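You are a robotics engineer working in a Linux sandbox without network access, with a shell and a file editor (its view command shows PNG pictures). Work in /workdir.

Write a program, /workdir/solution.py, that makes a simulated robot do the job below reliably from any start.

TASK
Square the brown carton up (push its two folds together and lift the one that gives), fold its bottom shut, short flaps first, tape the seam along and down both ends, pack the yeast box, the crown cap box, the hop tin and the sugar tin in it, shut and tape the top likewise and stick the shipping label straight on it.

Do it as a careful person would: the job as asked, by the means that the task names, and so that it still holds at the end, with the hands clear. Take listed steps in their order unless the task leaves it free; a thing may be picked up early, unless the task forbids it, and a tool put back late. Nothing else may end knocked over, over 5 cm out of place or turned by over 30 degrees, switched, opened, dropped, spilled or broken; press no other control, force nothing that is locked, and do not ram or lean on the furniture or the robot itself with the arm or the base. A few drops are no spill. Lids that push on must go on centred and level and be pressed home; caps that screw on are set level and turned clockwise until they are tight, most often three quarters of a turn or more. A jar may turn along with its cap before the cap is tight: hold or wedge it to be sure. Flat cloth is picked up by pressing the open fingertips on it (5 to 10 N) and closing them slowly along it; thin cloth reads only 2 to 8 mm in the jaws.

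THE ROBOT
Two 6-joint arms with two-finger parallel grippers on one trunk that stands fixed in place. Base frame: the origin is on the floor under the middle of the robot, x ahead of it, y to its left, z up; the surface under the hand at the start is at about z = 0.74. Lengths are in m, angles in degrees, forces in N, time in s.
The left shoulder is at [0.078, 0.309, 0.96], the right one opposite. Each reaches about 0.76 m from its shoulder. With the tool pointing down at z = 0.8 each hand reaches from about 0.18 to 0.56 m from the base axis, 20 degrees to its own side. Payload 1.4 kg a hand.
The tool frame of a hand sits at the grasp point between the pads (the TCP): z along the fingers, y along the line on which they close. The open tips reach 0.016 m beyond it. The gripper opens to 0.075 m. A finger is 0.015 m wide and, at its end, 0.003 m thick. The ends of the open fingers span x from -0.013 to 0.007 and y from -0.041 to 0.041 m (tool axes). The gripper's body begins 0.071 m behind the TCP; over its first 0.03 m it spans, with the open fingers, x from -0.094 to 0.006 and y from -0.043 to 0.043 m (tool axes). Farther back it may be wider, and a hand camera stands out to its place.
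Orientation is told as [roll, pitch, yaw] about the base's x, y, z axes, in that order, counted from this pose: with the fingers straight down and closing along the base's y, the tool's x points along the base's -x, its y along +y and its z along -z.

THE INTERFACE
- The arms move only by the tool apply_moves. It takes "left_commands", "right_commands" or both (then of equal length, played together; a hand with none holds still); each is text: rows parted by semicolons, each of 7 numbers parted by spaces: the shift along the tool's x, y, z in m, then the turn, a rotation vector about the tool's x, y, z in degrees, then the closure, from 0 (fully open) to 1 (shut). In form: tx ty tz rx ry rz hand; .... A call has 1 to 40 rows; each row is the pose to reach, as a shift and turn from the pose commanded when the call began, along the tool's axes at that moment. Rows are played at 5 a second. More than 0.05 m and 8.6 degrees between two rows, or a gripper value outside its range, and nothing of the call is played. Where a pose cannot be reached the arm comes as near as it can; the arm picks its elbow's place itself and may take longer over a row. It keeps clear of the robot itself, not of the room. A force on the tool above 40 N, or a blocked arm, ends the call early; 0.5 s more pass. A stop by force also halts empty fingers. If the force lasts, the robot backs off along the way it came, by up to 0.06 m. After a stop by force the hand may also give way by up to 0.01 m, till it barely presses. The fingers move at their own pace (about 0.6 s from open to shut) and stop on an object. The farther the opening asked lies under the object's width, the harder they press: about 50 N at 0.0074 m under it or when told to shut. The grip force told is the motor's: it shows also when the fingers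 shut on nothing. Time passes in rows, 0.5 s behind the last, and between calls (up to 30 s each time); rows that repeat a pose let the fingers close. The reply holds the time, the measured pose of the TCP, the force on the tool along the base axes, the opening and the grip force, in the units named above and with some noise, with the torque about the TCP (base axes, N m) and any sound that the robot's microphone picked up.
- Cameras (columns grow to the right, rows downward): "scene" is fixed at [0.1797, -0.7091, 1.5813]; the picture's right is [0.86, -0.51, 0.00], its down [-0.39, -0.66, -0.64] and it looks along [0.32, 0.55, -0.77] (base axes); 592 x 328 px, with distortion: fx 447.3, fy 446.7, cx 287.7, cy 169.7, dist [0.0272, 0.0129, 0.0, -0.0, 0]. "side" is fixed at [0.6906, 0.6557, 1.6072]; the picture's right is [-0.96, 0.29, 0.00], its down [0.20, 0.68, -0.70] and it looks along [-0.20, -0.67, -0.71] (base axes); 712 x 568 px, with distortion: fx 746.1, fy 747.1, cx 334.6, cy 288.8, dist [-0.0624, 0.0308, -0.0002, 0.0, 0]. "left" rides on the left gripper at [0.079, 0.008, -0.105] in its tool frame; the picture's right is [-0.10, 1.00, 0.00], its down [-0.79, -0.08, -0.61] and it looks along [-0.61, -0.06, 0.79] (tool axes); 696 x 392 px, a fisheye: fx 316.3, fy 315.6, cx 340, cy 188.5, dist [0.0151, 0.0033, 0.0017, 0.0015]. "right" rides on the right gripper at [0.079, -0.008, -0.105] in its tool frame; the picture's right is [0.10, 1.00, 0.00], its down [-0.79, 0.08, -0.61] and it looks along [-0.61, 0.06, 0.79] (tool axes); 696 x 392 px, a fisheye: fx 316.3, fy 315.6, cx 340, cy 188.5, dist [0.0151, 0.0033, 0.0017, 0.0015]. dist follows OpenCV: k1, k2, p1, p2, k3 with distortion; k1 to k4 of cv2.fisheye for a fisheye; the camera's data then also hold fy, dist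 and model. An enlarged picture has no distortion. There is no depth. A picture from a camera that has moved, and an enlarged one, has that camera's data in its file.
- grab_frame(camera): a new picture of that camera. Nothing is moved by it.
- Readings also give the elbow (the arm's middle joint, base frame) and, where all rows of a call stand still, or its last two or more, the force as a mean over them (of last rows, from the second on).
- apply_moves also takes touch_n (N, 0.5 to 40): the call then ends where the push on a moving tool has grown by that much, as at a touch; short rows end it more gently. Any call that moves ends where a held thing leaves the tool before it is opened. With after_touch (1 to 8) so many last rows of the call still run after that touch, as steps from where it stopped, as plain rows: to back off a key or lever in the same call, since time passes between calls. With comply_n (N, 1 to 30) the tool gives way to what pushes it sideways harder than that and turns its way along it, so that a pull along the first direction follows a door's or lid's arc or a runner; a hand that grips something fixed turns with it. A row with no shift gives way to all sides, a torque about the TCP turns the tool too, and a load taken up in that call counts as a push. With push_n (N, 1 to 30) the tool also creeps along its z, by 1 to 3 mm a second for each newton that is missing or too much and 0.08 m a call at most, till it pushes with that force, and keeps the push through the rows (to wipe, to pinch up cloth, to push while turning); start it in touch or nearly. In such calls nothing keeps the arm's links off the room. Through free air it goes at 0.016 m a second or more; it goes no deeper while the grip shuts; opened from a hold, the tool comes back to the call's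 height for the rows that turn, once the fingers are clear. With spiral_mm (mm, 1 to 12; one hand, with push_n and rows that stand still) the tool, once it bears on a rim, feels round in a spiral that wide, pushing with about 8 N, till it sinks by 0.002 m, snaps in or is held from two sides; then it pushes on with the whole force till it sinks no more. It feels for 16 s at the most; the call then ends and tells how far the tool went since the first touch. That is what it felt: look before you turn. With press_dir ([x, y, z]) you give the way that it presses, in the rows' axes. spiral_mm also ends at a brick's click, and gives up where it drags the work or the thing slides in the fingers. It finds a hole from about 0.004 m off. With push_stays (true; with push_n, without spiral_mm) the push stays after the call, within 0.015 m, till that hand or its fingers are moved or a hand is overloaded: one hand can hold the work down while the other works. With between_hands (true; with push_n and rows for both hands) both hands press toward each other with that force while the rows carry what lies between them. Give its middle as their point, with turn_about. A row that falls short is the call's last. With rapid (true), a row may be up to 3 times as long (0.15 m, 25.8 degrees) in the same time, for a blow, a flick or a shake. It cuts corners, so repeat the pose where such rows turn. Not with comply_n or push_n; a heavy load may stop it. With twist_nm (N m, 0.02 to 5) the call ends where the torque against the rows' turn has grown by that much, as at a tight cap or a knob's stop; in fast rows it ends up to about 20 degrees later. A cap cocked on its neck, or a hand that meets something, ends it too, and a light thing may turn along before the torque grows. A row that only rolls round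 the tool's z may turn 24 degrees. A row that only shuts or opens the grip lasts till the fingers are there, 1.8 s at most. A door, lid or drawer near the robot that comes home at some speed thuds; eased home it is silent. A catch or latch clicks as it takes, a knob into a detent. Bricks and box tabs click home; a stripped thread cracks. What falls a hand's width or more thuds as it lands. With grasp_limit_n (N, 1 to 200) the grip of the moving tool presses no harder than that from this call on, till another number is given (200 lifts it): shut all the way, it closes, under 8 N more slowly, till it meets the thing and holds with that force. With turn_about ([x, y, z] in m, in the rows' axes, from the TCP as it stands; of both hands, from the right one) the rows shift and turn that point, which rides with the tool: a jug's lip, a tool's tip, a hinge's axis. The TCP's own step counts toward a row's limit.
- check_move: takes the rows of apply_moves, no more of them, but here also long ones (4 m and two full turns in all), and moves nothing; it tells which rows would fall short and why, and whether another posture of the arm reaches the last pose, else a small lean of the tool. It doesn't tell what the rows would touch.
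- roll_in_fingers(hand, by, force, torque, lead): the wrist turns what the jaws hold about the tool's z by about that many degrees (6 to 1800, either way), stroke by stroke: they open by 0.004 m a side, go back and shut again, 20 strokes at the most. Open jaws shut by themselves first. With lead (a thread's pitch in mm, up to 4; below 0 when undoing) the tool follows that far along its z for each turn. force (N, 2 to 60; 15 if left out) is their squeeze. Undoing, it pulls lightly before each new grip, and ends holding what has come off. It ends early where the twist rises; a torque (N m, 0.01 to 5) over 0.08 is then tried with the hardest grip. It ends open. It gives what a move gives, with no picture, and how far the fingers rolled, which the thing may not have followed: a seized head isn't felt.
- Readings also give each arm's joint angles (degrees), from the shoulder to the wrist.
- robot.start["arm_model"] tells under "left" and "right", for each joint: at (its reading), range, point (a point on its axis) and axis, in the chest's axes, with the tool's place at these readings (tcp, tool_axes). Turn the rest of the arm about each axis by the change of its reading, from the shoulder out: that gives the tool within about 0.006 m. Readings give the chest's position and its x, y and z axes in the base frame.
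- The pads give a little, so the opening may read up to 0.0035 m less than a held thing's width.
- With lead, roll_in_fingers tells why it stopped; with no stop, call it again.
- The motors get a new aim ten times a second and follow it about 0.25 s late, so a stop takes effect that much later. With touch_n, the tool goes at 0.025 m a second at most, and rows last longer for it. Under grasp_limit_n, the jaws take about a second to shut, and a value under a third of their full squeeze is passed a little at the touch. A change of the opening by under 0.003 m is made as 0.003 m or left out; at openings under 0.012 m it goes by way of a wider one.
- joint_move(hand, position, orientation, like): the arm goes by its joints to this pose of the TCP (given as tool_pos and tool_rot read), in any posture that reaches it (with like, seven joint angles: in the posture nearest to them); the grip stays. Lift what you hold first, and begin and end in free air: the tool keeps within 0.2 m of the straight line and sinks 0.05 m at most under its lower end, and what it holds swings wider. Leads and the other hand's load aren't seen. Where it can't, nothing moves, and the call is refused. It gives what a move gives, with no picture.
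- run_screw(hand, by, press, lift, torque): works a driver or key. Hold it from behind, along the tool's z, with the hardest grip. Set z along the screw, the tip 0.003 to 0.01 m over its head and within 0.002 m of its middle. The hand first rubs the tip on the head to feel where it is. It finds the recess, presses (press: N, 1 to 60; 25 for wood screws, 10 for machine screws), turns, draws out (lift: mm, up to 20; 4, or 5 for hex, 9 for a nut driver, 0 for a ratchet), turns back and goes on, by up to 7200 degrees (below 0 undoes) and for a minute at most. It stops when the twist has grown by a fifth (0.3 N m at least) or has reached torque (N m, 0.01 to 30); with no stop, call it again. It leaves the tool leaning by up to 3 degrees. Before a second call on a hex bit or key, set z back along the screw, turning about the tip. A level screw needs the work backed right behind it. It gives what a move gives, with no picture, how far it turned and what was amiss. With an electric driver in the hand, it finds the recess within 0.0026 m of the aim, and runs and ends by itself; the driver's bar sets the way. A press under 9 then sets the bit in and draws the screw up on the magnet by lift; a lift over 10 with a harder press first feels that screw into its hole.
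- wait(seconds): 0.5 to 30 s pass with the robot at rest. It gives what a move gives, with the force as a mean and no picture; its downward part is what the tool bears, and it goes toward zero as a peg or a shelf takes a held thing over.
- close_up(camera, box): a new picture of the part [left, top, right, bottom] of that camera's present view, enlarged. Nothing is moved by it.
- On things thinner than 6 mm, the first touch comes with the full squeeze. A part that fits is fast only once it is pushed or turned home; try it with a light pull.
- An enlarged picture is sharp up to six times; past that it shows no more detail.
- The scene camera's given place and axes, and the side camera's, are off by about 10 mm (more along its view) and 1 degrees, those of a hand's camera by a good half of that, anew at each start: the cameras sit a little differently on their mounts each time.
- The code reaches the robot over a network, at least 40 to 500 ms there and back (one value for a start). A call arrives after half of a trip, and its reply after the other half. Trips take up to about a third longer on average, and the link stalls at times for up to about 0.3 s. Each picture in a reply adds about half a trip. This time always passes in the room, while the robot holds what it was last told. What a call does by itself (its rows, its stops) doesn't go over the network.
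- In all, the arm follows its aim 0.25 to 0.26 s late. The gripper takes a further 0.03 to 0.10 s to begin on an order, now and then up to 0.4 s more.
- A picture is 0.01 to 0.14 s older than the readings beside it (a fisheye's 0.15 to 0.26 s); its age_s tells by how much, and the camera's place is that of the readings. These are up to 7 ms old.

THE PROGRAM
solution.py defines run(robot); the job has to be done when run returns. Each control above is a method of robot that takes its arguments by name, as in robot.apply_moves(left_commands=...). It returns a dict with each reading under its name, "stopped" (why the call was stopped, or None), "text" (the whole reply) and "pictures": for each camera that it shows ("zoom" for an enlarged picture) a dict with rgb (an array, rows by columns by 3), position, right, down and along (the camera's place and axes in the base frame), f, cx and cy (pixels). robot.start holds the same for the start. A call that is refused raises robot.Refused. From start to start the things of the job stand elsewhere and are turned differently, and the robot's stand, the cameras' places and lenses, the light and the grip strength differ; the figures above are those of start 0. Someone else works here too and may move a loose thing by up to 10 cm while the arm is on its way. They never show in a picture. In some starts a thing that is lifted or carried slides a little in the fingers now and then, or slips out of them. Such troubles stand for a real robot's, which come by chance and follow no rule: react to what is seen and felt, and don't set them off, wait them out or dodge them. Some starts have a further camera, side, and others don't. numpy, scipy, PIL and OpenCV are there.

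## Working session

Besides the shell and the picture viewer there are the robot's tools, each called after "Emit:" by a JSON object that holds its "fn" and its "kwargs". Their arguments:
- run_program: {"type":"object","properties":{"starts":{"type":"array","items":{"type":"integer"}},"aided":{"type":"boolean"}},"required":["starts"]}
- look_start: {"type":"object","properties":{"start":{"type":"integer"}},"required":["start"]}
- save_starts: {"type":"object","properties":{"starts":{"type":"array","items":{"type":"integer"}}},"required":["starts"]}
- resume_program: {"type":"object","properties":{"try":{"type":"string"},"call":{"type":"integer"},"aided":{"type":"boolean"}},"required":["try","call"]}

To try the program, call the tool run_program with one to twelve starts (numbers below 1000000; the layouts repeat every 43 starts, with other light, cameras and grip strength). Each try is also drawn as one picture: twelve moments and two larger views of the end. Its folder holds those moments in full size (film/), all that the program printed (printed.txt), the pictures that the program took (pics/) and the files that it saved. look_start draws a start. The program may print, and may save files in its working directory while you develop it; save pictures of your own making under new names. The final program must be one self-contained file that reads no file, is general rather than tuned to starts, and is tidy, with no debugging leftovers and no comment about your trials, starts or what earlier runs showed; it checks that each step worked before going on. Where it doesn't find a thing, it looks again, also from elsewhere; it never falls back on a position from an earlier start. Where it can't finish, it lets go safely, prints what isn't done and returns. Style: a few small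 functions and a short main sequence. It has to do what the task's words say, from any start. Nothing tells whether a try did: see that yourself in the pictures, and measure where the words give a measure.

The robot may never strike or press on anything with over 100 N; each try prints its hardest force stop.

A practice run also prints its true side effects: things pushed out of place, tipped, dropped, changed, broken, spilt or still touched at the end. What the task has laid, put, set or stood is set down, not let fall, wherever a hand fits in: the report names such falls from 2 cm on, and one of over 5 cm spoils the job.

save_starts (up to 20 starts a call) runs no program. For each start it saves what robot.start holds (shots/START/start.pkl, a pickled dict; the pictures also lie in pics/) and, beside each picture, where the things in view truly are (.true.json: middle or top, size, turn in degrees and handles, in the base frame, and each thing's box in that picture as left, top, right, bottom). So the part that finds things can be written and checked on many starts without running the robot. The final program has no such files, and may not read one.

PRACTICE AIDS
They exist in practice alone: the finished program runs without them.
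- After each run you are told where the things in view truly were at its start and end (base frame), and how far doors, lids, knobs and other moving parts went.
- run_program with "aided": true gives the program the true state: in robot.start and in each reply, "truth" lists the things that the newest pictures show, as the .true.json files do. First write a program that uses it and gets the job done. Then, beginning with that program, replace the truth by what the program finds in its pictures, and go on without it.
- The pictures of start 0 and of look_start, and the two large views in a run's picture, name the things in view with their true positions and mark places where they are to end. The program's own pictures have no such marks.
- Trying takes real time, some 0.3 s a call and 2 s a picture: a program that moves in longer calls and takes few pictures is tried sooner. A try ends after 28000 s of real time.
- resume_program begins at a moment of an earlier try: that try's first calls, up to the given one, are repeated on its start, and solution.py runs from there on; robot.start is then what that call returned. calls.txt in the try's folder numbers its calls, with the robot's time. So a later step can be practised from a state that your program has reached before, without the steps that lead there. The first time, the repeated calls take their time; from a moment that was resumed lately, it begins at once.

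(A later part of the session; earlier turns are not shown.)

```bash
cd /workdir && ls && ls src dev && wc -l src/*
```

```text
dall.sh
dev
dry.py
last.sh
layouts.pkl
lg.sh
lg2.sh
m.png
mk.py
mont.py
off.py
pics
runs
shots
solution.py
src
start0
stubs.py
summ.py
dev:
aik.py
c1.py
c10.py
c11.pkl
c11.py
c12.py
c13.py
c2.pkl
c2.py
c3.py
c4.py
c5.py
c6.py
c7.py
c8.pkl
c8.py
c9.py
coll.py
devtools.py
dry.py
e1.py
e10.py
e11.py
e12.py
e13.py
e14.py
e15.py
e16.py
e17.py
e18.py
e19.py
e2.py
e20.py
e21.py
e22.py
e23.py
e24.py
e25.py
e26.py
e27.py
e28.py
e29.py
e3.py
e30.py
e31.py
e32.py
e33.py
e34.py
e35.py
e4.py
e40.py
e5.py
e6.py
e7.py
e8.py
e9.py
fit2.py
fitcoll.py
kin.py
lay.py
lay2.py
lay3.py
lay4.py
lib.py
mk.py
mklay.py
motion.py
rect.py
spheres.pkl
t0.py
tr.py
vis.py
w2.py
w3.py
w4.py
w5.py
w6.py
w7.py
w8.py
w9.py
ws.py

src:
a_core.py
b_vision.py
c_survey.py
d_goods.py
e_square.py
y_main.py
z_dev.py
  172 src/a_core.py
  244 src/b_vision.py
   54 src/c_survey.py
   62 src/d_goods.py
   64 src/e_square.py
    6 src/y_main.py
   94 src/z_dev.py
  696 total
```

```bash
cd /workdir && cat src/a_core.py
```

```text
"""Square up a carton, tape its bottom, pack it, tape its top and label it, with two arms."""
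import re
from collections import namedtuple
import cv2
import numpy as np
from scipy import ndimage
from scipy.optimize import lsq_linear
from scipy.spatial.transform import Rotation

class Trouble(Exception):
    """A step did not come out as it should."""
def need(condition,what):
    if not condition: raise Trouble(what)

'## Poses'
TABLE=.74
DEG=np.pi/180
DOWN=np.diag((-1.,1.,-1.,1.))
def shift(x=0.,y=0.,z=0.):
    M=np.eye(4);M[:3,3]=x,y,z;return M
def turn(vector):
    """The turn by a rotation vector (radians)."""
    M=np.eye(4);M[:3,:3]=cv2.Rodrigues(np.asarray(vector,float))[0];return M
def rx(degrees): return turn((degrees*DEG,0,0))
def ry(degrees): return turn((0,degrees*DEG,0))
def rz(degrees): return turn((0,0,degrees*DEG))
def rotvec(M): return Rotation.from_matrix(M[:3,:3]).as_rotvec()
def axes(x,y,z):
    M=np.eye(4);M[:3,:3]=np.array((x,y,z),float).T;return M
def inv(M): return np.linalg.inv(M)
def nudge(d): return shift(*d[:3])@turn(d[3:6])
def move(M,points): return np.asarray(points,float)@M[:3,:3].T+M[:3,3]
def unit(v): return np.asarray(v,float)/np.linalg.norm(v,axis=-1,keepdims=True)
def cos(degrees): return np.cos(np.multiply(degrees,DEG))
def sin(degrees): return np.sin(np.multiply(degrees,DEG))
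def wrap(degrees,period=360): return (degrees+period/2)%period-period/2
def spot(x,y,heading=0.):
    """A frame on the table."""
    return shift(x,y,TABLE)@rz(heading)
def heading(M): return np.arctan2(M[1,0],M[0,0])/DEG
def placed(point,M):
    """The axes of M, at another point."""
    return shift(*(point-M[:3,3]))@M
def raised(M,z): return shift(z=z)@M
def between(A,B,t): return placed(A[:3,3]+t*(B[:3,3]-A[:3,3]),A@turn(t*rotvec(inv(A)@B)))
def apart(A,B): return np.array((np.linalg.norm(A[:3,3]-B[:3,3]),np.linalg.norm(rotvec(inv(A)@B))/DEG))
def tip(point,M,at=(0,0,.016)):
    """The tool pose with the axes of M that has its point `at` (the fingertips) on `point`."""
    return placed(point-M[:3,:3]@at,M)
def leaning(lean_x,lean_y,yaw=0):
    """Tool axes for a hand that stands off its tips by these angles along x and y; the jaws close along y, turned by yaw."""
    z=-unit((np.tan(lean_x*DEG),np.tan(lean_y*DEG),1));x=unit(np.cross(rz(yaw)[:3,1],z))
    return axes(x,np.cross(z,x),z)

'## The arms'
LIMITS=DEG*np.array(((-148,173),(-88,118),(2,175),(-88,88),(2,178),(-118,118)))
UPPER,FORE,CRANK,WRIST,HAND=.264,.2523,.2404,.074,np.array((.044,0,.1664))
SERVO=1/np.array((80,80,80,12,12,12))
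FLEX=DEG*np.array((.07,.07,.07,.35,.35,.35))
'# What the readings miss: six joint offsets, the place and turn of the camera on its mount, and of the arm on its stand.'
ERROR_MEAN=np.r_[DEG*np.array((0,.3,.1,0,0,0)),np.zeros(6),0,0,-.002,0,-1.1*DEG,0]
ERROR_SPREAD=np.r_[DEG*np.array((.2,.4,.4,2.5,2,4.5)),.003,.005,.009,[.6*DEG]*3,.011,.007,.003,[.35*DEG]*3]
def shoulder(side): return np.array((.06,.3*side,.96))
def chain(side,q):
    """The tool's pose at the joint angles q, and a point and an axis for each joint."""
    base=turn((0,0,-side*q[0]));out,across,up=base[:3,:3].T;points=[shoulder(side),shoulder(side)+.02*out]
    for length,a in((UPPER,q[1]),(FORE,q[1]+q[2]-CRANK),(WRIST,q[1:4].sum())): points.append(points[-1]+length*(np.sin(a)*out+np.cos(a)*up))
    M=base@turn((0,q[1:4].sum()-np.pi,0))@DOWN@turn((side*(np.pi/2-q[4]),0,0));fifth=-side*M[:3,0];M=M@turn((0,0,-side*q[5]))
    return placed(points[4]+M[:3,:3]@HAND,M),np.array(points+points[4:]),np.array((-side*up,across,across,across,fifth,-side*M[:3,2]))
def solve(side,M):
    """The joint angles for a tool pose, whatever the joints' limits."""
    x,y,z=M[:3,:3].T;w=M[:3,3]-M[:3,:3]@HAND-shoulder(side);bearing=np.arctan2(w[1],w[0]);c,s=np.cos(bearing),np.sin(bearing)
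    pitch=np.arctan2(-z[2],z[0]*c+z[1]*s);r=np.hypot(w[0],w[1])-.02-WRIST*np.cos(pitch);h=w[2]+WRIST*np.sin(pitch)
    bend=np.arccos(np.clip((r*r+h*h-UPPER**2-FORE**2)/(2*UPPER*FORE),-1,1))
    second=np.arctan2(r,h)-np.arctan2(FORE*np.sin(bend),UPPER+FORE*np.cos(bend));x0=-np.array((np.sin(pitch)*c,np.sin(pitch)*s,np.cos(pitch)))
    return np.array((-side*bearing,second,bend+CRANK,wrap(pitch-second-bend-CRANK+np.pi/2,2*np.pi),np.arccos(np.clip(side*(z[0]*s-z[1]*c),-1,1)),side*np.arctan2(x0@y,x0@x)))
def sag(side,q):
    """How far the joints give under the arm's own weight."""
    M,P,A=chain(side,q);masses=np.array(((P[1]+P[2])/2,(P[2]+P[3])/2,P[4]+.22*M[:3,2]))
    weight=np.array(((0,0,0),(12,12,5),(0,12,5),(0,0,5),(0,0,5),(0,0,5)));lever=weight@masses-weight.sum(1)[:,None]*P
    return FLEX*(lever[:,0]*A[:,1]-lever[:,1]*A[:,0])
class Arm:
    """One arm. Its poses are true ones; `order` turns them into poses as the robot reads them."""
    def __init__(self,name,side,start):
        self.name,self.side,self.closure=name,side,0.
        self.read(start);self.sent=self.reading;self.mount=inv(self.reading)@stated_pose(start['pictures'][name]);self.correct(ERROR_MEAN)
    def read(self,reply):
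        turned=Rotation.from_euler('xyz',reply[self.name+'_tool_rot'],degrees=True)
        self.reading=shift(*reply[self.name+'_tool_pos'])@turn(turned.as_rotvec())@DOWN
        self.q=DEG*np.delete(reply[self.name+'_joint angles'],2);self.gap=reply[self.name+'_finger_gap']
    def correct(self,errors):
        self.errors=errors;self.base=shift(*shoulder(self.side))@nudge(errors[12:])@shift(*-shoulder(self.side))
    def true(self,q): return self.base@chain(self.side,q+self.errors[:6]+sag(self.side,q))[0]
    def camera(self,q): return self.true(q)@self.mount@nudge(self.errors[6:12])
    @property
    def pose(self): return self.true(self.q)
    @property
    def aim(self): return self.true(solve(self.side,self.sent))
    def ease(self,*poses):
        """By how many degrees the tightest joint stays within its range at these poses."""
        q=np.array([solve(self.side,inv(self.base)@M) for M in poses])-self.errors[:6]
        low=np.maximum(LIMITS[:,0],DEG*np.array((-90,-90,25,-90,12,-120)))
        return min((q-low).min(),(np.minimum(LIMITS[:,1],168*DEG)-q).min())/DEG
    def joints(self,M):
        """The motors' angles for the pose M; at a joint's limit the hand keeps its place and turns a little."""
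        M=inv(self.base)@M;q=solve(self.side,M);slack=self.errors[:6]+sag(self.side,q);q=q-slack
        low,high=LIMITS[:,0]+DEG*np.array((2,2,18,2,2,2)),LIMITS[:,1]-2*DEG
        for _ in range(12):
            q=np.clip(q,low,high);now,P,A=chain(self.side,q+slack);miss=np.r_[M[:3,3]-now[:3,3],.04*rotvec(M@inv(now))]
            if miss@miss<1e-8: break
            step=lsq_linear(np.c_[np.cross(A,now[:3,3]-P),.04*A].T,miss,(np.maximum(low-q,-.2),np.minimum(high-q,.2)),'bvls').x;q=q+step
            if abs(step).max()<.002: break
        return np.clip(q,low,high)
    def order(self,M): return chain(self.side,self.joints(M))[0]
    def loaded(self,M,force,at=None,*more):
        """The pose to aim at so that the soft arm stands at M while it exerts forces at points (the fingertips if none is given)."""
        q=self.joints(M);_,P,A=chain(self.side,q);loads=[(force,move(M,(0,0,.012)) if at is None else at),*more]
        return self.true(q+(SERVO+FLEX)*sum(np.cross(A,point-P)@np.asarray(f,float) for f,point in loads))
    def line(self,A,B):
        """Poses (as read) along the straight way from A to B; wide turns go the way that the joints allow."""
        if apart(A,B)[1]<50: return [A,B]
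        a,b=solve(self.side,A),solve(self.side,B)
        return [A,*(placed(between(A,B,t)[:3,3],chain(self.side,a+t*(b-a))[0]) for t in np.arange(1,8)/8),B]
def along(line,t):
    i=min(int(t*(len(line)-1)),len(line)-2);return between(line[i],line[i+1],t*(len(line)-1)-i)
class Body:
    """The robot's two arms and its cameras."""
    def __init__(self,robot):
        self.robot=robot;self.arms=self.left,self.right=Arm('left',1,robot.start),Arm('right',-1,robot.start)
        self.scene=stated_pose(robot.start['pictures']['scene']);self.heard=[]
    def grip(self,arm,limit=200):
        """Shut a hand; gives the width of what it holds."""
        self.go({arm:(None,1)},hold=2 if limit==200 else 5,grasp_limit_n=limit);return arm.gap
    def note(self,reply):
        for arm in self.arms: arm.read(reply)
        self.heard+=re.findall(r'\w+',' '.join(re.findall(r'heard: (.*)',reply['text'])))
        return reply
    def wait(self,seconds): self.note(self.robot.wait(seconds=seconds))
    def play(self,tracks,**options):
        """Send rows of (pose as read, closure) for one arm or both; a call that is stopped is trouble."""
        for arm,rows in tracks.items():
            steps=[(inv(arm.sent)@M,closure) for M,closure in rows]
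            options[arm.name+'_commands']=';'.join(' '.join('%.5f'%v for v in(*D[:3,3],*rotvec(D)/DEG,c)) for D,c in steps)
        reply=self.note(self.robot.apply_moves(**options));row=re.search(r'stopped in row (\d+)',reply['text'])
        for arm,rows in tracks.items(): arm.sent,arm.closure=rows[int(row.group(1))-1 if row else -1]
        for arm in self.arms:
            if reply['stopped'] or arm.name+' hand out of reach' in reply['text']: arm.sent=arm.reading
        need(not reply['stopped'],reply['stopped'])
    def jump(self,arm,M):
        """Move through free air by the joints, which also puts the arm's aim right after a stop."""
        M=arm.order(M);turned=Rotation.from_rotvec(rotvec(M@DOWN)).as_euler('xyz',degrees=True)
        self.note(self.robot.joint_move(hand=arm.name,position=M[:3,3].tolist(),orientation=turned.tolist()));arm.sent=M
    def go(self,ways,speed=.22,spin=40,hold=0,**options):
        """Move arms through waypoints, in step. A waypoint is a pose or (pose, closure); None stands for no change."""
        ways={arm:way if isinstance(way,list) else [way] for arm,way in ways.items()};tracks={arm:[(arm.sent,arm.closure)] for arm in ways}
        for i in range(max(map(len,ways.values()))):
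            legs={}
            for arm,way in ways.items():
                point=way[min(i,len(way)-1)];M,closure=point if isinstance(point,tuple) else (point,None);A,was=tracks[arm][-1]
                legs[arm]=arm.line(A,A if M is None else arm.order(M)),was if closure is None else closure
            seconds=max((apart(A,B)*(len(line)-1)/(speed,spin)).max() for line,_ in legs.values() for A,B in zip(line,line[1:]))
            count=max(1,int(np.ceil(5*seconds-.01)))
            for arm,(line,closure) in legs.items(): tracks[arm]+=[(along(line,(k+1)/count),closure) for k in range(count)]
        tracks={arm:rows[1:]+rows[-1:]*hold for arm,rows in tracks.items()}
        for first in range(0,max(map(len,tracks.values())),40): self.play({arm:rows[first:first+40] for arm,rows in tracks.items()},**options)
    def look(self,*cameras):
        """New pictures from the named cameras (all, if none is named), placed where they truly are."""
        views=[]
        for name in cameras or('left','right','scene'):
            picture=self.robot.grab_frame(camera=name)['pictures'][name];arm={'left':self.left,'right':self.right}.get(name)
            q=arm and solve(arm.side,stated_pose(picture)@inv(arm.mount));views.append(View(picture,arm.camera(q) if arm else self.scene,arm,q))
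        return views
```

```bash
cd /workdir && cat src/b_vision.py
```

```text
'## Seeing'
def stated_pose(picture):
    u,_,v=np.linalg.svd(np.c_[picture['right'],picture['down'],picture['along']])
    return shift(*picture['position'])@axes(*(u@v).T)
def above(values,limit,soft=.02):
    """A soft test: 0 well under the limit, 1 well over it."""
    return np.clip((values-limit)/(2*soft)+.5,0,1)
class View:
    """A picture with its camera."""
    def __init__(self,picture,pose,arm=None,q=None):
        self.pose,self.arm,self.q=pose,arm,q;self.inks={}
        self.focal=np.array((picture['f'],picture.get('fy',picture['f'])));self.middle=np.array((picture['cx'],picture['cy']))
        self.lens,self.fisheye=picture.get('dist',(0,0)),picture.get('model')=='fisheye'
        red,green,blue=cv2.split(cv2.GaussianBlur(picture['rgb'].astype(np.float32),(0,0),.7));total=red+green+blue+20
        warm=(red-blue)/total;table=(warm<-.06)&(total>150)
        cast,exposure=np.median(np.append(warm[table],-.16))+.16,np.median(np.append(total[table],320))/.42
        self.tones=warm-np.float32(np.clip(cast,-.04,.04)),(green-(red+blue)/2)/total,total/np.float32(np.clip(exposure,550,1000))
    def project(self,points,pose=None):
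        x,y,z=np.moveaxis(move(inv(self.pose if pose is None else pose),points),-1,0);k=self.lens
        if self.fisheye:
            r=np.hypot(x,y)+1e-12;t=np.arctan2(r,z);scale=t*np.polyval((*k[3::-1],1),t*t)/r
        else:
            z=np.maximum(z,1e-3);scale=np.polyval((k[1],k[0],1),np.minimum((x*x+y*y)/z**2,2))/z
        return np.stack((scale*x,scale*y),-1)*self.focal+self.middle
    def ink(self,colour):
        """How much each pixel looks like that material, from 0 to 1."""
        if colour not in self.inks: self.inks[colour]=np.float32(COLOURS[colour](*self.tones))
        return self.inks[colour]
    def pick(self,colour,pixels):
        u,v=np.float32(np.moveaxis(np.atleast_2d(pixels.reshape(len(pixels),-1,2)),-1,0))
        return cv2.remap(self.ink(colour),u,v,cv2.INTER_LINEAR).reshape(pixels.shape[:-1])
    def see(self,colour,points): return self.pick(colour,self.project(points))
def white(warm,green,light): return above(.085,abs(warm-.02))*above(.05,abs(green))*above(light,.42,.08)
'# Materials by warmth, greenness and lightness.'
COLOURS={
    'table':lambda w,g,l:above(-.055,w,.035)*above(w,-.245)*above(.04,g),
    'card':lambda w,g,l:above(w,.075,.035)*above(g,-.045,.015)*above(.035,g,.01),
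    'tape':lambda w,g,l:above(w,.245)*above(g,-.05,.015)*above(.03,g,.01),
    'red':lambda w,g,l:above(w,.1)*above(-.065,g),
    'green':lambda w,g,l:above(g,.06),
    'yellow':lambda w,g,l:above(w,.22)*above(g,.02,.01),
    'blue':lambda w,g,l:above(-.245,w),
    'paper':lambda w,g,l:white(w,g,l)*above(l,.6,.1),
    'grey':lambda w,g,l:above(.55,l,.1)*above(.08,abs(w))*above(.05,abs(g)),
    'gun':lambda w,g,l:above(w,.1,.04)*above(.03,g),
    'room':lambda w,g,l:above(l,.16,.03)*np.maximum(above(.045,abs(w))*above(.04,abs(g)),above(w,0)*above(-.05,g,.01)),
    'thing':lambda w,g,l:np.maximum.reduce((white(w,g,l),above(-.245,w),above(g,.06),above(w,.1)))}
def blocks(*parts):
    """A shape made of blocks, each given as (pose, half sizes)."""
    return np.array([pose for pose,_ in parts]),np.array([half for _,half in parts])
def drum(pose,radius,half_height): return [(pose@rz(a),(radius*.98,radius*.26,half_height)) for a in range(0,180,30)]
def on_shape(shape,which,where):
    poses,half=shape;return np.einsum('nij,nj->ni',poses[which,:3,:3],where*half[which])+poses[which,:3,3]
def depth(eye,points,shape):
    """For the ray from the eye through each point: where it meets the shape, as a share of the way to the point (inf: nowhere)."""
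    poses,half=shape;start=np.einsum('mi,mij->mj',eye-poses[:,:3,3],poses[:,:3,:3]);way=np.einsum('ni,mij->nmj',points-eye,poses[:,:3,:3])+1e-12
    a,b=(-half-start)/way,(half-start)/way;enter=np.minimum(a,b).max(2)
    return np.where((enter<np.maximum(a,b).min(2))&(enter>0),enter,np.inf).min(1)
def outline(eye,shape,step=.006):
    """Points on the shape's outline as seen from the eye: their block, their place on it (in half sizes) and the way outward."""
    which,where,outward=[],[],[]
    for k,(pose,half) in enumerate(zip(*shape)):
        e=move(inv(pose),eye)
        for a,i,j in np.ndindex(3,2,2):
            corner=np.roll((0.,2*i-1,2*j-1),a);count=int(2*half[a]/step)
            if count and(corner*e>half).sum()==1:
                normal=unit(np.cross(np.eye(3)[a],corner*half-e));which+=[k]*count
                where+=list(corner+np.outer((np.arange(count)+.5)*2/count-1,np.eye(3)[a]))
                outward+=[pose[:3,:3]@normal*np.sign(normal@(corner*half))]*count
    which,where=np.array(which),np.array(where);points=on_shape(shape,which,where)
    outward=np.array(outward)*np.linalg.norm(points-eye,axis=1)[:,None]
    free=np.all([np.isinf(depth(eye,points+angle*outward,shape)) for angle in(3e-4,.006,.012)],0)
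    return which[free],where[free],outward[free]
class Edges:
    """Where a view shows a shape's outline: the steps from the `inner` material to an `outer` one within `reach` pixels."""
    def __init__(self,view,shape,inner,outer,reach):
        which,where,outward=outline(view.pose[:3,3],shape);points=on_shape(shape,which,where);pixels=view.project(points)
        normal=unit(view.project(points+1e-3*outward)-pixels);t=np.arange(-reach-4,reach+4.1,.5);rays=pixels[:,None]+t[:,None]*normal[:,None]
        inside,outside=view.pick(inner,rays),sum(view.pick(colour,rays) for colour in outer)
        before,after=(ndimage.uniform_filter1d(ink,5,axis=1) for ink in(inside,outside));strength=np.minimum(before[:,2:-14],after[:,14:-2])
        best=(strength-.15*abs(t[8:-8])/reach).argmax(1);rows=np.arange(len(best));found=strength[rows,best]>.6
        window=(inside-outside)[rows[:,None],best[:,None]+np.arange(17)];offset=t[best+8]+.25*window.sum(1)
        self.doubts=np.sum(~found&((after[:,len(t)//2-6]>.6)&(after[:,len(t)//2+6]>.6)|(before[:,len(t)//2+6]>.6)))
        self.view,self.which,self.where,self.normal=view,which[found],where[found],normal[found];self.pixels=(pixels+offset[:,None]*normal)[found]
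    def misses(self,shape,pose=None):
        return((self.view.project(on_shape(shape,self.which,self.where),pose)-self.pixels)*self.normal).sum(1)
def adjust(misses,x,mean,spread,scale,rounds=3):
    """Robust least squares for the values x, with a prior on each; gives them and how uncertain they are."""
    for _ in range(rounds):
        miss=misses(x);slope=np.array([misses(x+1e-4*step)-miss for step in np.diag(spread)]).T/1e-4
        weight=1/(1+(miss/scale)**2)/(2*scale)**2;cover=np.linalg.inv(slope.T*weight@slope+np.eye(len(x)))
        x=x-spread*(cover@(slope.T@(weight*miss)+(x-mean)/spread))
    return x,spread*np.sqrt(np.diag(cover))
def fit(views,model,guess,spread,inner,outer=('table',),reaches=(24,12,6,3)):
    """Fit the values of a model to its outline in the views: the values, how uncertain each is, and the share of the outline that agrees."""
    x=mean=np.array(guess,float)
    for reach in reaches:
        shape=model(x);edges=[Edges(view,shape,inner,outer,reach) for view in views]
        def misses(x):
            shape=model(x);return np.concatenate([e.misses(shape) for e in edges])
        x,unsure=adjust(misses,x,mean,np.array(spread,float),reach/3)
    miss=abs(misses(x));return x,unsure,np.sum(miss<2.5)/(len(miss)+sum(e.doubts for e in edges)+10)
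def grid(xs,ys,headings):
    return np.array(np.meshgrid(xs,ys,headings,indexing='ij')).reshape(3,-1).T
def spread_over(places,points):
    """Points given in a thing's frame on the table, for each of its places (x, y, heading)."""
    (x,y,a),(u,v,z)=places.T[:,:,None],np.asarray(points,float).T
    return np.stack(np.broadcast_arrays(x+u*cos(a)-v*sin(a),y+u*sin(a)+v*cos(a),z+TABLE),-1)
def likeness(views,places,marks):
    """How well each place (x, y, heading) suits a thing. A mark is (material, points in the thing's frame that show it)."""
    scores=[]
    for part in np.array_split(places,len(places)//4000+1):
        points=[spread_over(part,points) for _,points in marks]
        scores.append(np.mean([np.prod([view.see(mark[0],p).mean(1) for mark,p in zip(marks,points)],0)**.5 for view in views],0))
    return np.concatenate(scores)
def likeliest(views,places,marks,count=6):
    """A few distinct places that suit a thing best."""
    scores=likeness(views,places,marks);found=[]
    while len(found)<count and scores.max()>0:
        found.append(places[scores.argmax()]);scores[np.all(abs(places-found[-1])<(.025,.025,25),1)]=0
    return found
def ring(half_x,half_y,z,count=4):
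    """Points round a rectangle."""
    t=np.arange(count)*2/count-1
    return [(k*half_x*u,k*half_y*v,z) for k in(1,-1) for u,v in(*zip(t,[-1]*count),*zip([1]*count,t))]
Table=namedtuple('Table','near far left')
def table_edges(views):
    """The near and the far x of the free table top ahead of the robot, and the y of its left edge."""
    xs,ys=np.arange(.12,.9,.005),np.arange(-.2,.7,.005);points=spread_over(grid(xs,ys,0),[(0,0,0)]).reshape(len(xs),len(ys),3)
    blue,other=(np.sum([view.see(colour,points) for view in views],0) for colour in('table','room'))
    deep=xs[np.sum(blue[:,(ys>0)&(ys<.25)],1)>np.sum(other[:,(ys>0)&(ys<.25)],1)];band=(xs>deep[0]+.03)&(xs<deep[0]+.3)
    beyond=(blue[band].sum(0)<other[band].sum(0))&(ys>.3)
    return Table(deep[0],deep[-1],min(ys[beyond],default=ys[-1]))

'## The things'
class Thing:
    """Something on the table. Its values are x, y, heading and whatever else its shape depends on."""
    inner,outer,reaches,spread,period='thing',('table',),(12,6,3),(.01,.01,12),360
    values=None
    @property
    def frame(self): return spot(*self.values[:3])
    def find(self,views,table=None):
        """Measure it in the views; if it is not where it was, search near by or the whole table. Tells whether it was seen well."""
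        def measure(guess):
            values,unsure,agree=fit(views,self.shape,guess,self.spread,self.inner,self.outer,self.reaches)
            agree*=unsure[:2].max()<.004 and unsure[2]<3
            return agree*likeness(views,values[None,:3],self.marks())[0],agree,values
        known=self.values is not None;found=[measure(self.values)] if known else []
        if not known or found[0][1]<.7 or found[0][0]<.03:
            near=np.arange(-.14,.141,.01);places=self.zone(table) if table else self.values[:3]+grid(near,near,self.turns)
            found+=[measure(np.r_[place,self.rest()]) for place in likeliest(views,places,self.marks())]
        score,agree,values=max(found,key=lambda f:f[0],default=(0,0,None))
        if agree>.45 and score>.015: self.values=values
        return self.values is values and values is not None
    def rest(self): return ()
class Good(Thing):
    """A box or, if its sides are equal, a tin."""
    def __init__(self,name,colour,half):
        self.name,self.colour,self.half,self.tin=name,colour,half,half[0]==half[1]
        self.turns=[0] if self.tin else np.arange(-80,90,20);self.spread=(.01,.01,.01 if self.tin else 15);self.period=180
    def zone(self,table): return grid(np.arange(table.near+.01,table.far,.012),np.arange(-.3,table.left,.012),self.turns)
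    def shape(self,values):
        middle=spot(*values)@shift(z=self.half[2])
        return blocks(*drum(middle,*self.half[1:])) if self.tin else blocks((middle,self.half))
    def marks(self):
        x,y,z=self.half;k=.7 if self.tin else .85
        return(self.colour,ring(k*x,k*y,z,2)+ring(k*x,k*y,2*z,2)),('thing',[(u*x,0,2*z) for u in(-.6,-.3,0,.3,.6)]),('table',ring(x+.015,y+.015,0,2))
class Gun(Thing):
    """The tape gun, lying on its side. Its origin is the middle of the roller, z the roller's axis; the handle lies along -x."""
    name,inner,reaches,spread,turns='tape gun','gun',(14,7,3),(.02,.02,10),np.arange(-30,31,10)
    LYING,WEIGHT,MIDDLE=shift(z=.029),4.,(-.11,.04,0)
    def zone(self,table): return grid(np.arange(table.near+.05,table.far,.015),np.arange(-.75,-.2,.015),np.arange(-40,110,10))
    def held(self,frame): return blocks((frame@shift(-.2315,.029),(.0625,.011,.015)),*drum(frame@shift(-.104,.056),.053,.024))
    def shape(self,values): return self.held(spot(*values)@self.LYING)
    def marks(self):
        roll=[(-.104+.044*cos(a),.056+.044*sin(a),.053) for a in range(0,360,45)]
        return('red',[(u,.029,.044) for u in np.linspace(-.28,-.18,6)]),('tape',roll),('red',[(-.104,.056,.055)])
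class Label(Thing):
    """The label on its feeder; x points away from its free end."""
    name,inner,outer,turns='label','paper',('grey','table'),np.arange(-30,31,10)
    HEIGHT=.075
    def zone(self,table): return grid(np.arange(table.near+.1,table.far+.1,.012),np.arange(-.6,-.1,.012),np.arange(-50,51,10))
    def shape(self,values): return blocks((spot(*values)@shift(z=self.HEIGHT),(.057,.038,.0002)))
    def feeder(self): return blocks((self.frame@shift(.027,0,self.HEIGHT/2),(.06,.06,self.HEIGHT/2)))
    def marks(self):
        rim=[(u,v,self.HEIGHT) for u in(-.015,.02,.055) for v in(-.048,.048)]+[(.07,v,self.HEIGHT) for v in(-.03,0,.03)]
        return('paper',ring(.048,.03,self.HEIGHT,3)),('grey',rim),*[('table',ring(.12,.1,0,3))]*2
FLAP,SHORT_HINGE,LONG_HINGE=.0855,.0468,.0507
'# How the carton rests: the pose of its middle (x along the long walls, z toward the flaps being worked on) over its place on the table.'
FLAT=shift(z=.007)@axes((0,1,0),(0,0,1),(1,0,0))
BOTTOM_UP,ON_END,UPRIGHT=shift(z=.136),shift(z=.124)@ry(-90),shift(z=.053)
class Carton(Thing):
    """Its further values are the angle between its walls and the folds of the flaps being worked on, in the order -y, +x, +y, -x."""
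    name,inner,outer,reaches,turns='carton','card',('table','room'),(28,14,7,3),np.arange(-30,31,7.5)
    stance,other_flaps=FLAT,0
    @property
    def spread(self): return(.02,.02,8,*[.01]*5) if self.stance is FLAT else(.02,.02,8,8,12,12,12,12)
    @property
    def height(self): return self.stance[2,3]+LONG_HINGE+.002
    def rest(self): return(2,0,0,0,0) if self.values is None else self.values[3:]
    def zone(self,table=None): return grid(np.arange(.25,.65,.02),np.arange(-.45,.3,.02),np.arange(-45,46,7.5)+(0 if self.values is None else self.values[2]))
    def shape(self,values):
        frame,shear=spot(*values[:3])@self.stance,values[3];slant=.085*np.array((-cos(shear),sin(shear),0));parts=[]
        for i,(middle,facing) in enumerate(((-slant,0),((.12,0,0),180-shear),(slant,180),((-.12,0,0),-shear))):
            wall=frame@shift(*middle)@rz(facing)@shift(y=-.002);length,height=((.12,LONG_HINGE),(.085,SHORT_HINGE))[i%2]
            parts.append((wall,(length,.002,height)))
            parts+=[(wall@shift(z=k*height)@rx(-k*fold)@shift(z=k*FLAP/2),(length-.004,.002,FLAP/2)) for k,fold in((1,values[4+i]),(-1,self.other_flaps))]
        return blocks(*parts)
    def marks(self):
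        poses,half=shape=self.shape(np.r_[0,0,0,self.rest()]);which=np.repeat(np.arange(12),2)
        card=on_shape(shape,which,np.tile(((.7,0,.6),(-.7,0,-.6)),(12,1)))-(0,0,TABLE)
        return('card',card),('table',ring(*abs(card[:,:2]).max(0)+.055,0))
    def hinge(self,i):
        """The frame on the hinge of flap i: it folds toward y."""
        return self.frame@self.stance@rz(90*i)@shift(0,*((-.087,LONG_HINGE),(-.122,SHORT_HINGE))[i%2])

'## Calibration'
FINGERTIPS=np.array(((.005,-.039,.016),(.005,.039,.016)))
def fingertips(views):
    """The pixels of the open fingertips: the tops of what stays dark in all these views of a hand's camera."""
    coloured=np.max([np.hypot(w,g)*(l>.1)+(l>.55) for w,g,l in(view.tones for view in views)],0)>.1;found=[]
    for u,v in np.int32(views[0].project(FINGERTIPS,views[0].arm.mount)):
        parts=ndimage.label(ndimage.binary_opening(~coloured[v-50:v+80,u-60:u+60]))[0]
        y,x=np.nonzero(parts==np.bincount(parts[-1])[1:].argmax()+1);top=y<y.min()+4
        found.append((x[top].mean()+u-60,y[top].mean()+v-51.7))
    return np.array(found)
def calibrate(body,views,carton):
    """Find what the readings miss, and where the flat carton lies, from views of it; gives the share of its outline that agrees."""
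    stated=stated_pose(body.robot.start['pictures']['scene']);own={arm:[view for view in views if view.arm is arm] for arm in body.arms}
    tips={arm:fingertips(own[arm]) for arm in body.arms};place=likeliest(views,carton.zone(),carton.marks(),1)
    need(place,'the carton was not found')
    x=mean=np.r_[place[0],ERROR_MEAN,ERROR_MEAN,np.zeros(6)];spread=np.r_[.03,.03,8,ERROR_SPREAD,ERROR_SPREAD,.01,.01,.02,[DEG]*3]
    def assume(x):
        body.left.correct(x[3:21]);body.right.correct(x[21:39]);body.scene=stated@nudge(x[39:])
        for view in views: view.pose=view.arm.camera(view.q) if view.arm else body.scene
        carton.values=np.r_[x[:3],carton.rest()];return carton.shape(carton.values)
    def misses(x):
        shape=assume(x);fingers=[own[arm][0].project(FINGERTIPS,arm.mount@nudge(arm.errors[6:12]))-tips[arm] for arm in body.arms]
        return np.concatenate([e.misses(shape) for e in edges]+[np.ravel(fingers)]*10)
    for reach in(45,30,15,8,4):
        shape=assume(x);edges=[Edges(view,shape,'card',('table',),reach) for view in views]
        x=adjust(misses,x,mean,spread,reach/3)[0]
    shape=assume(x);close=sum(np.sum(abs(e.misses(shape))<2) for e in edges)
    return close/(sum(len(e.which)+e.doubts for e in edges)+10)
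```

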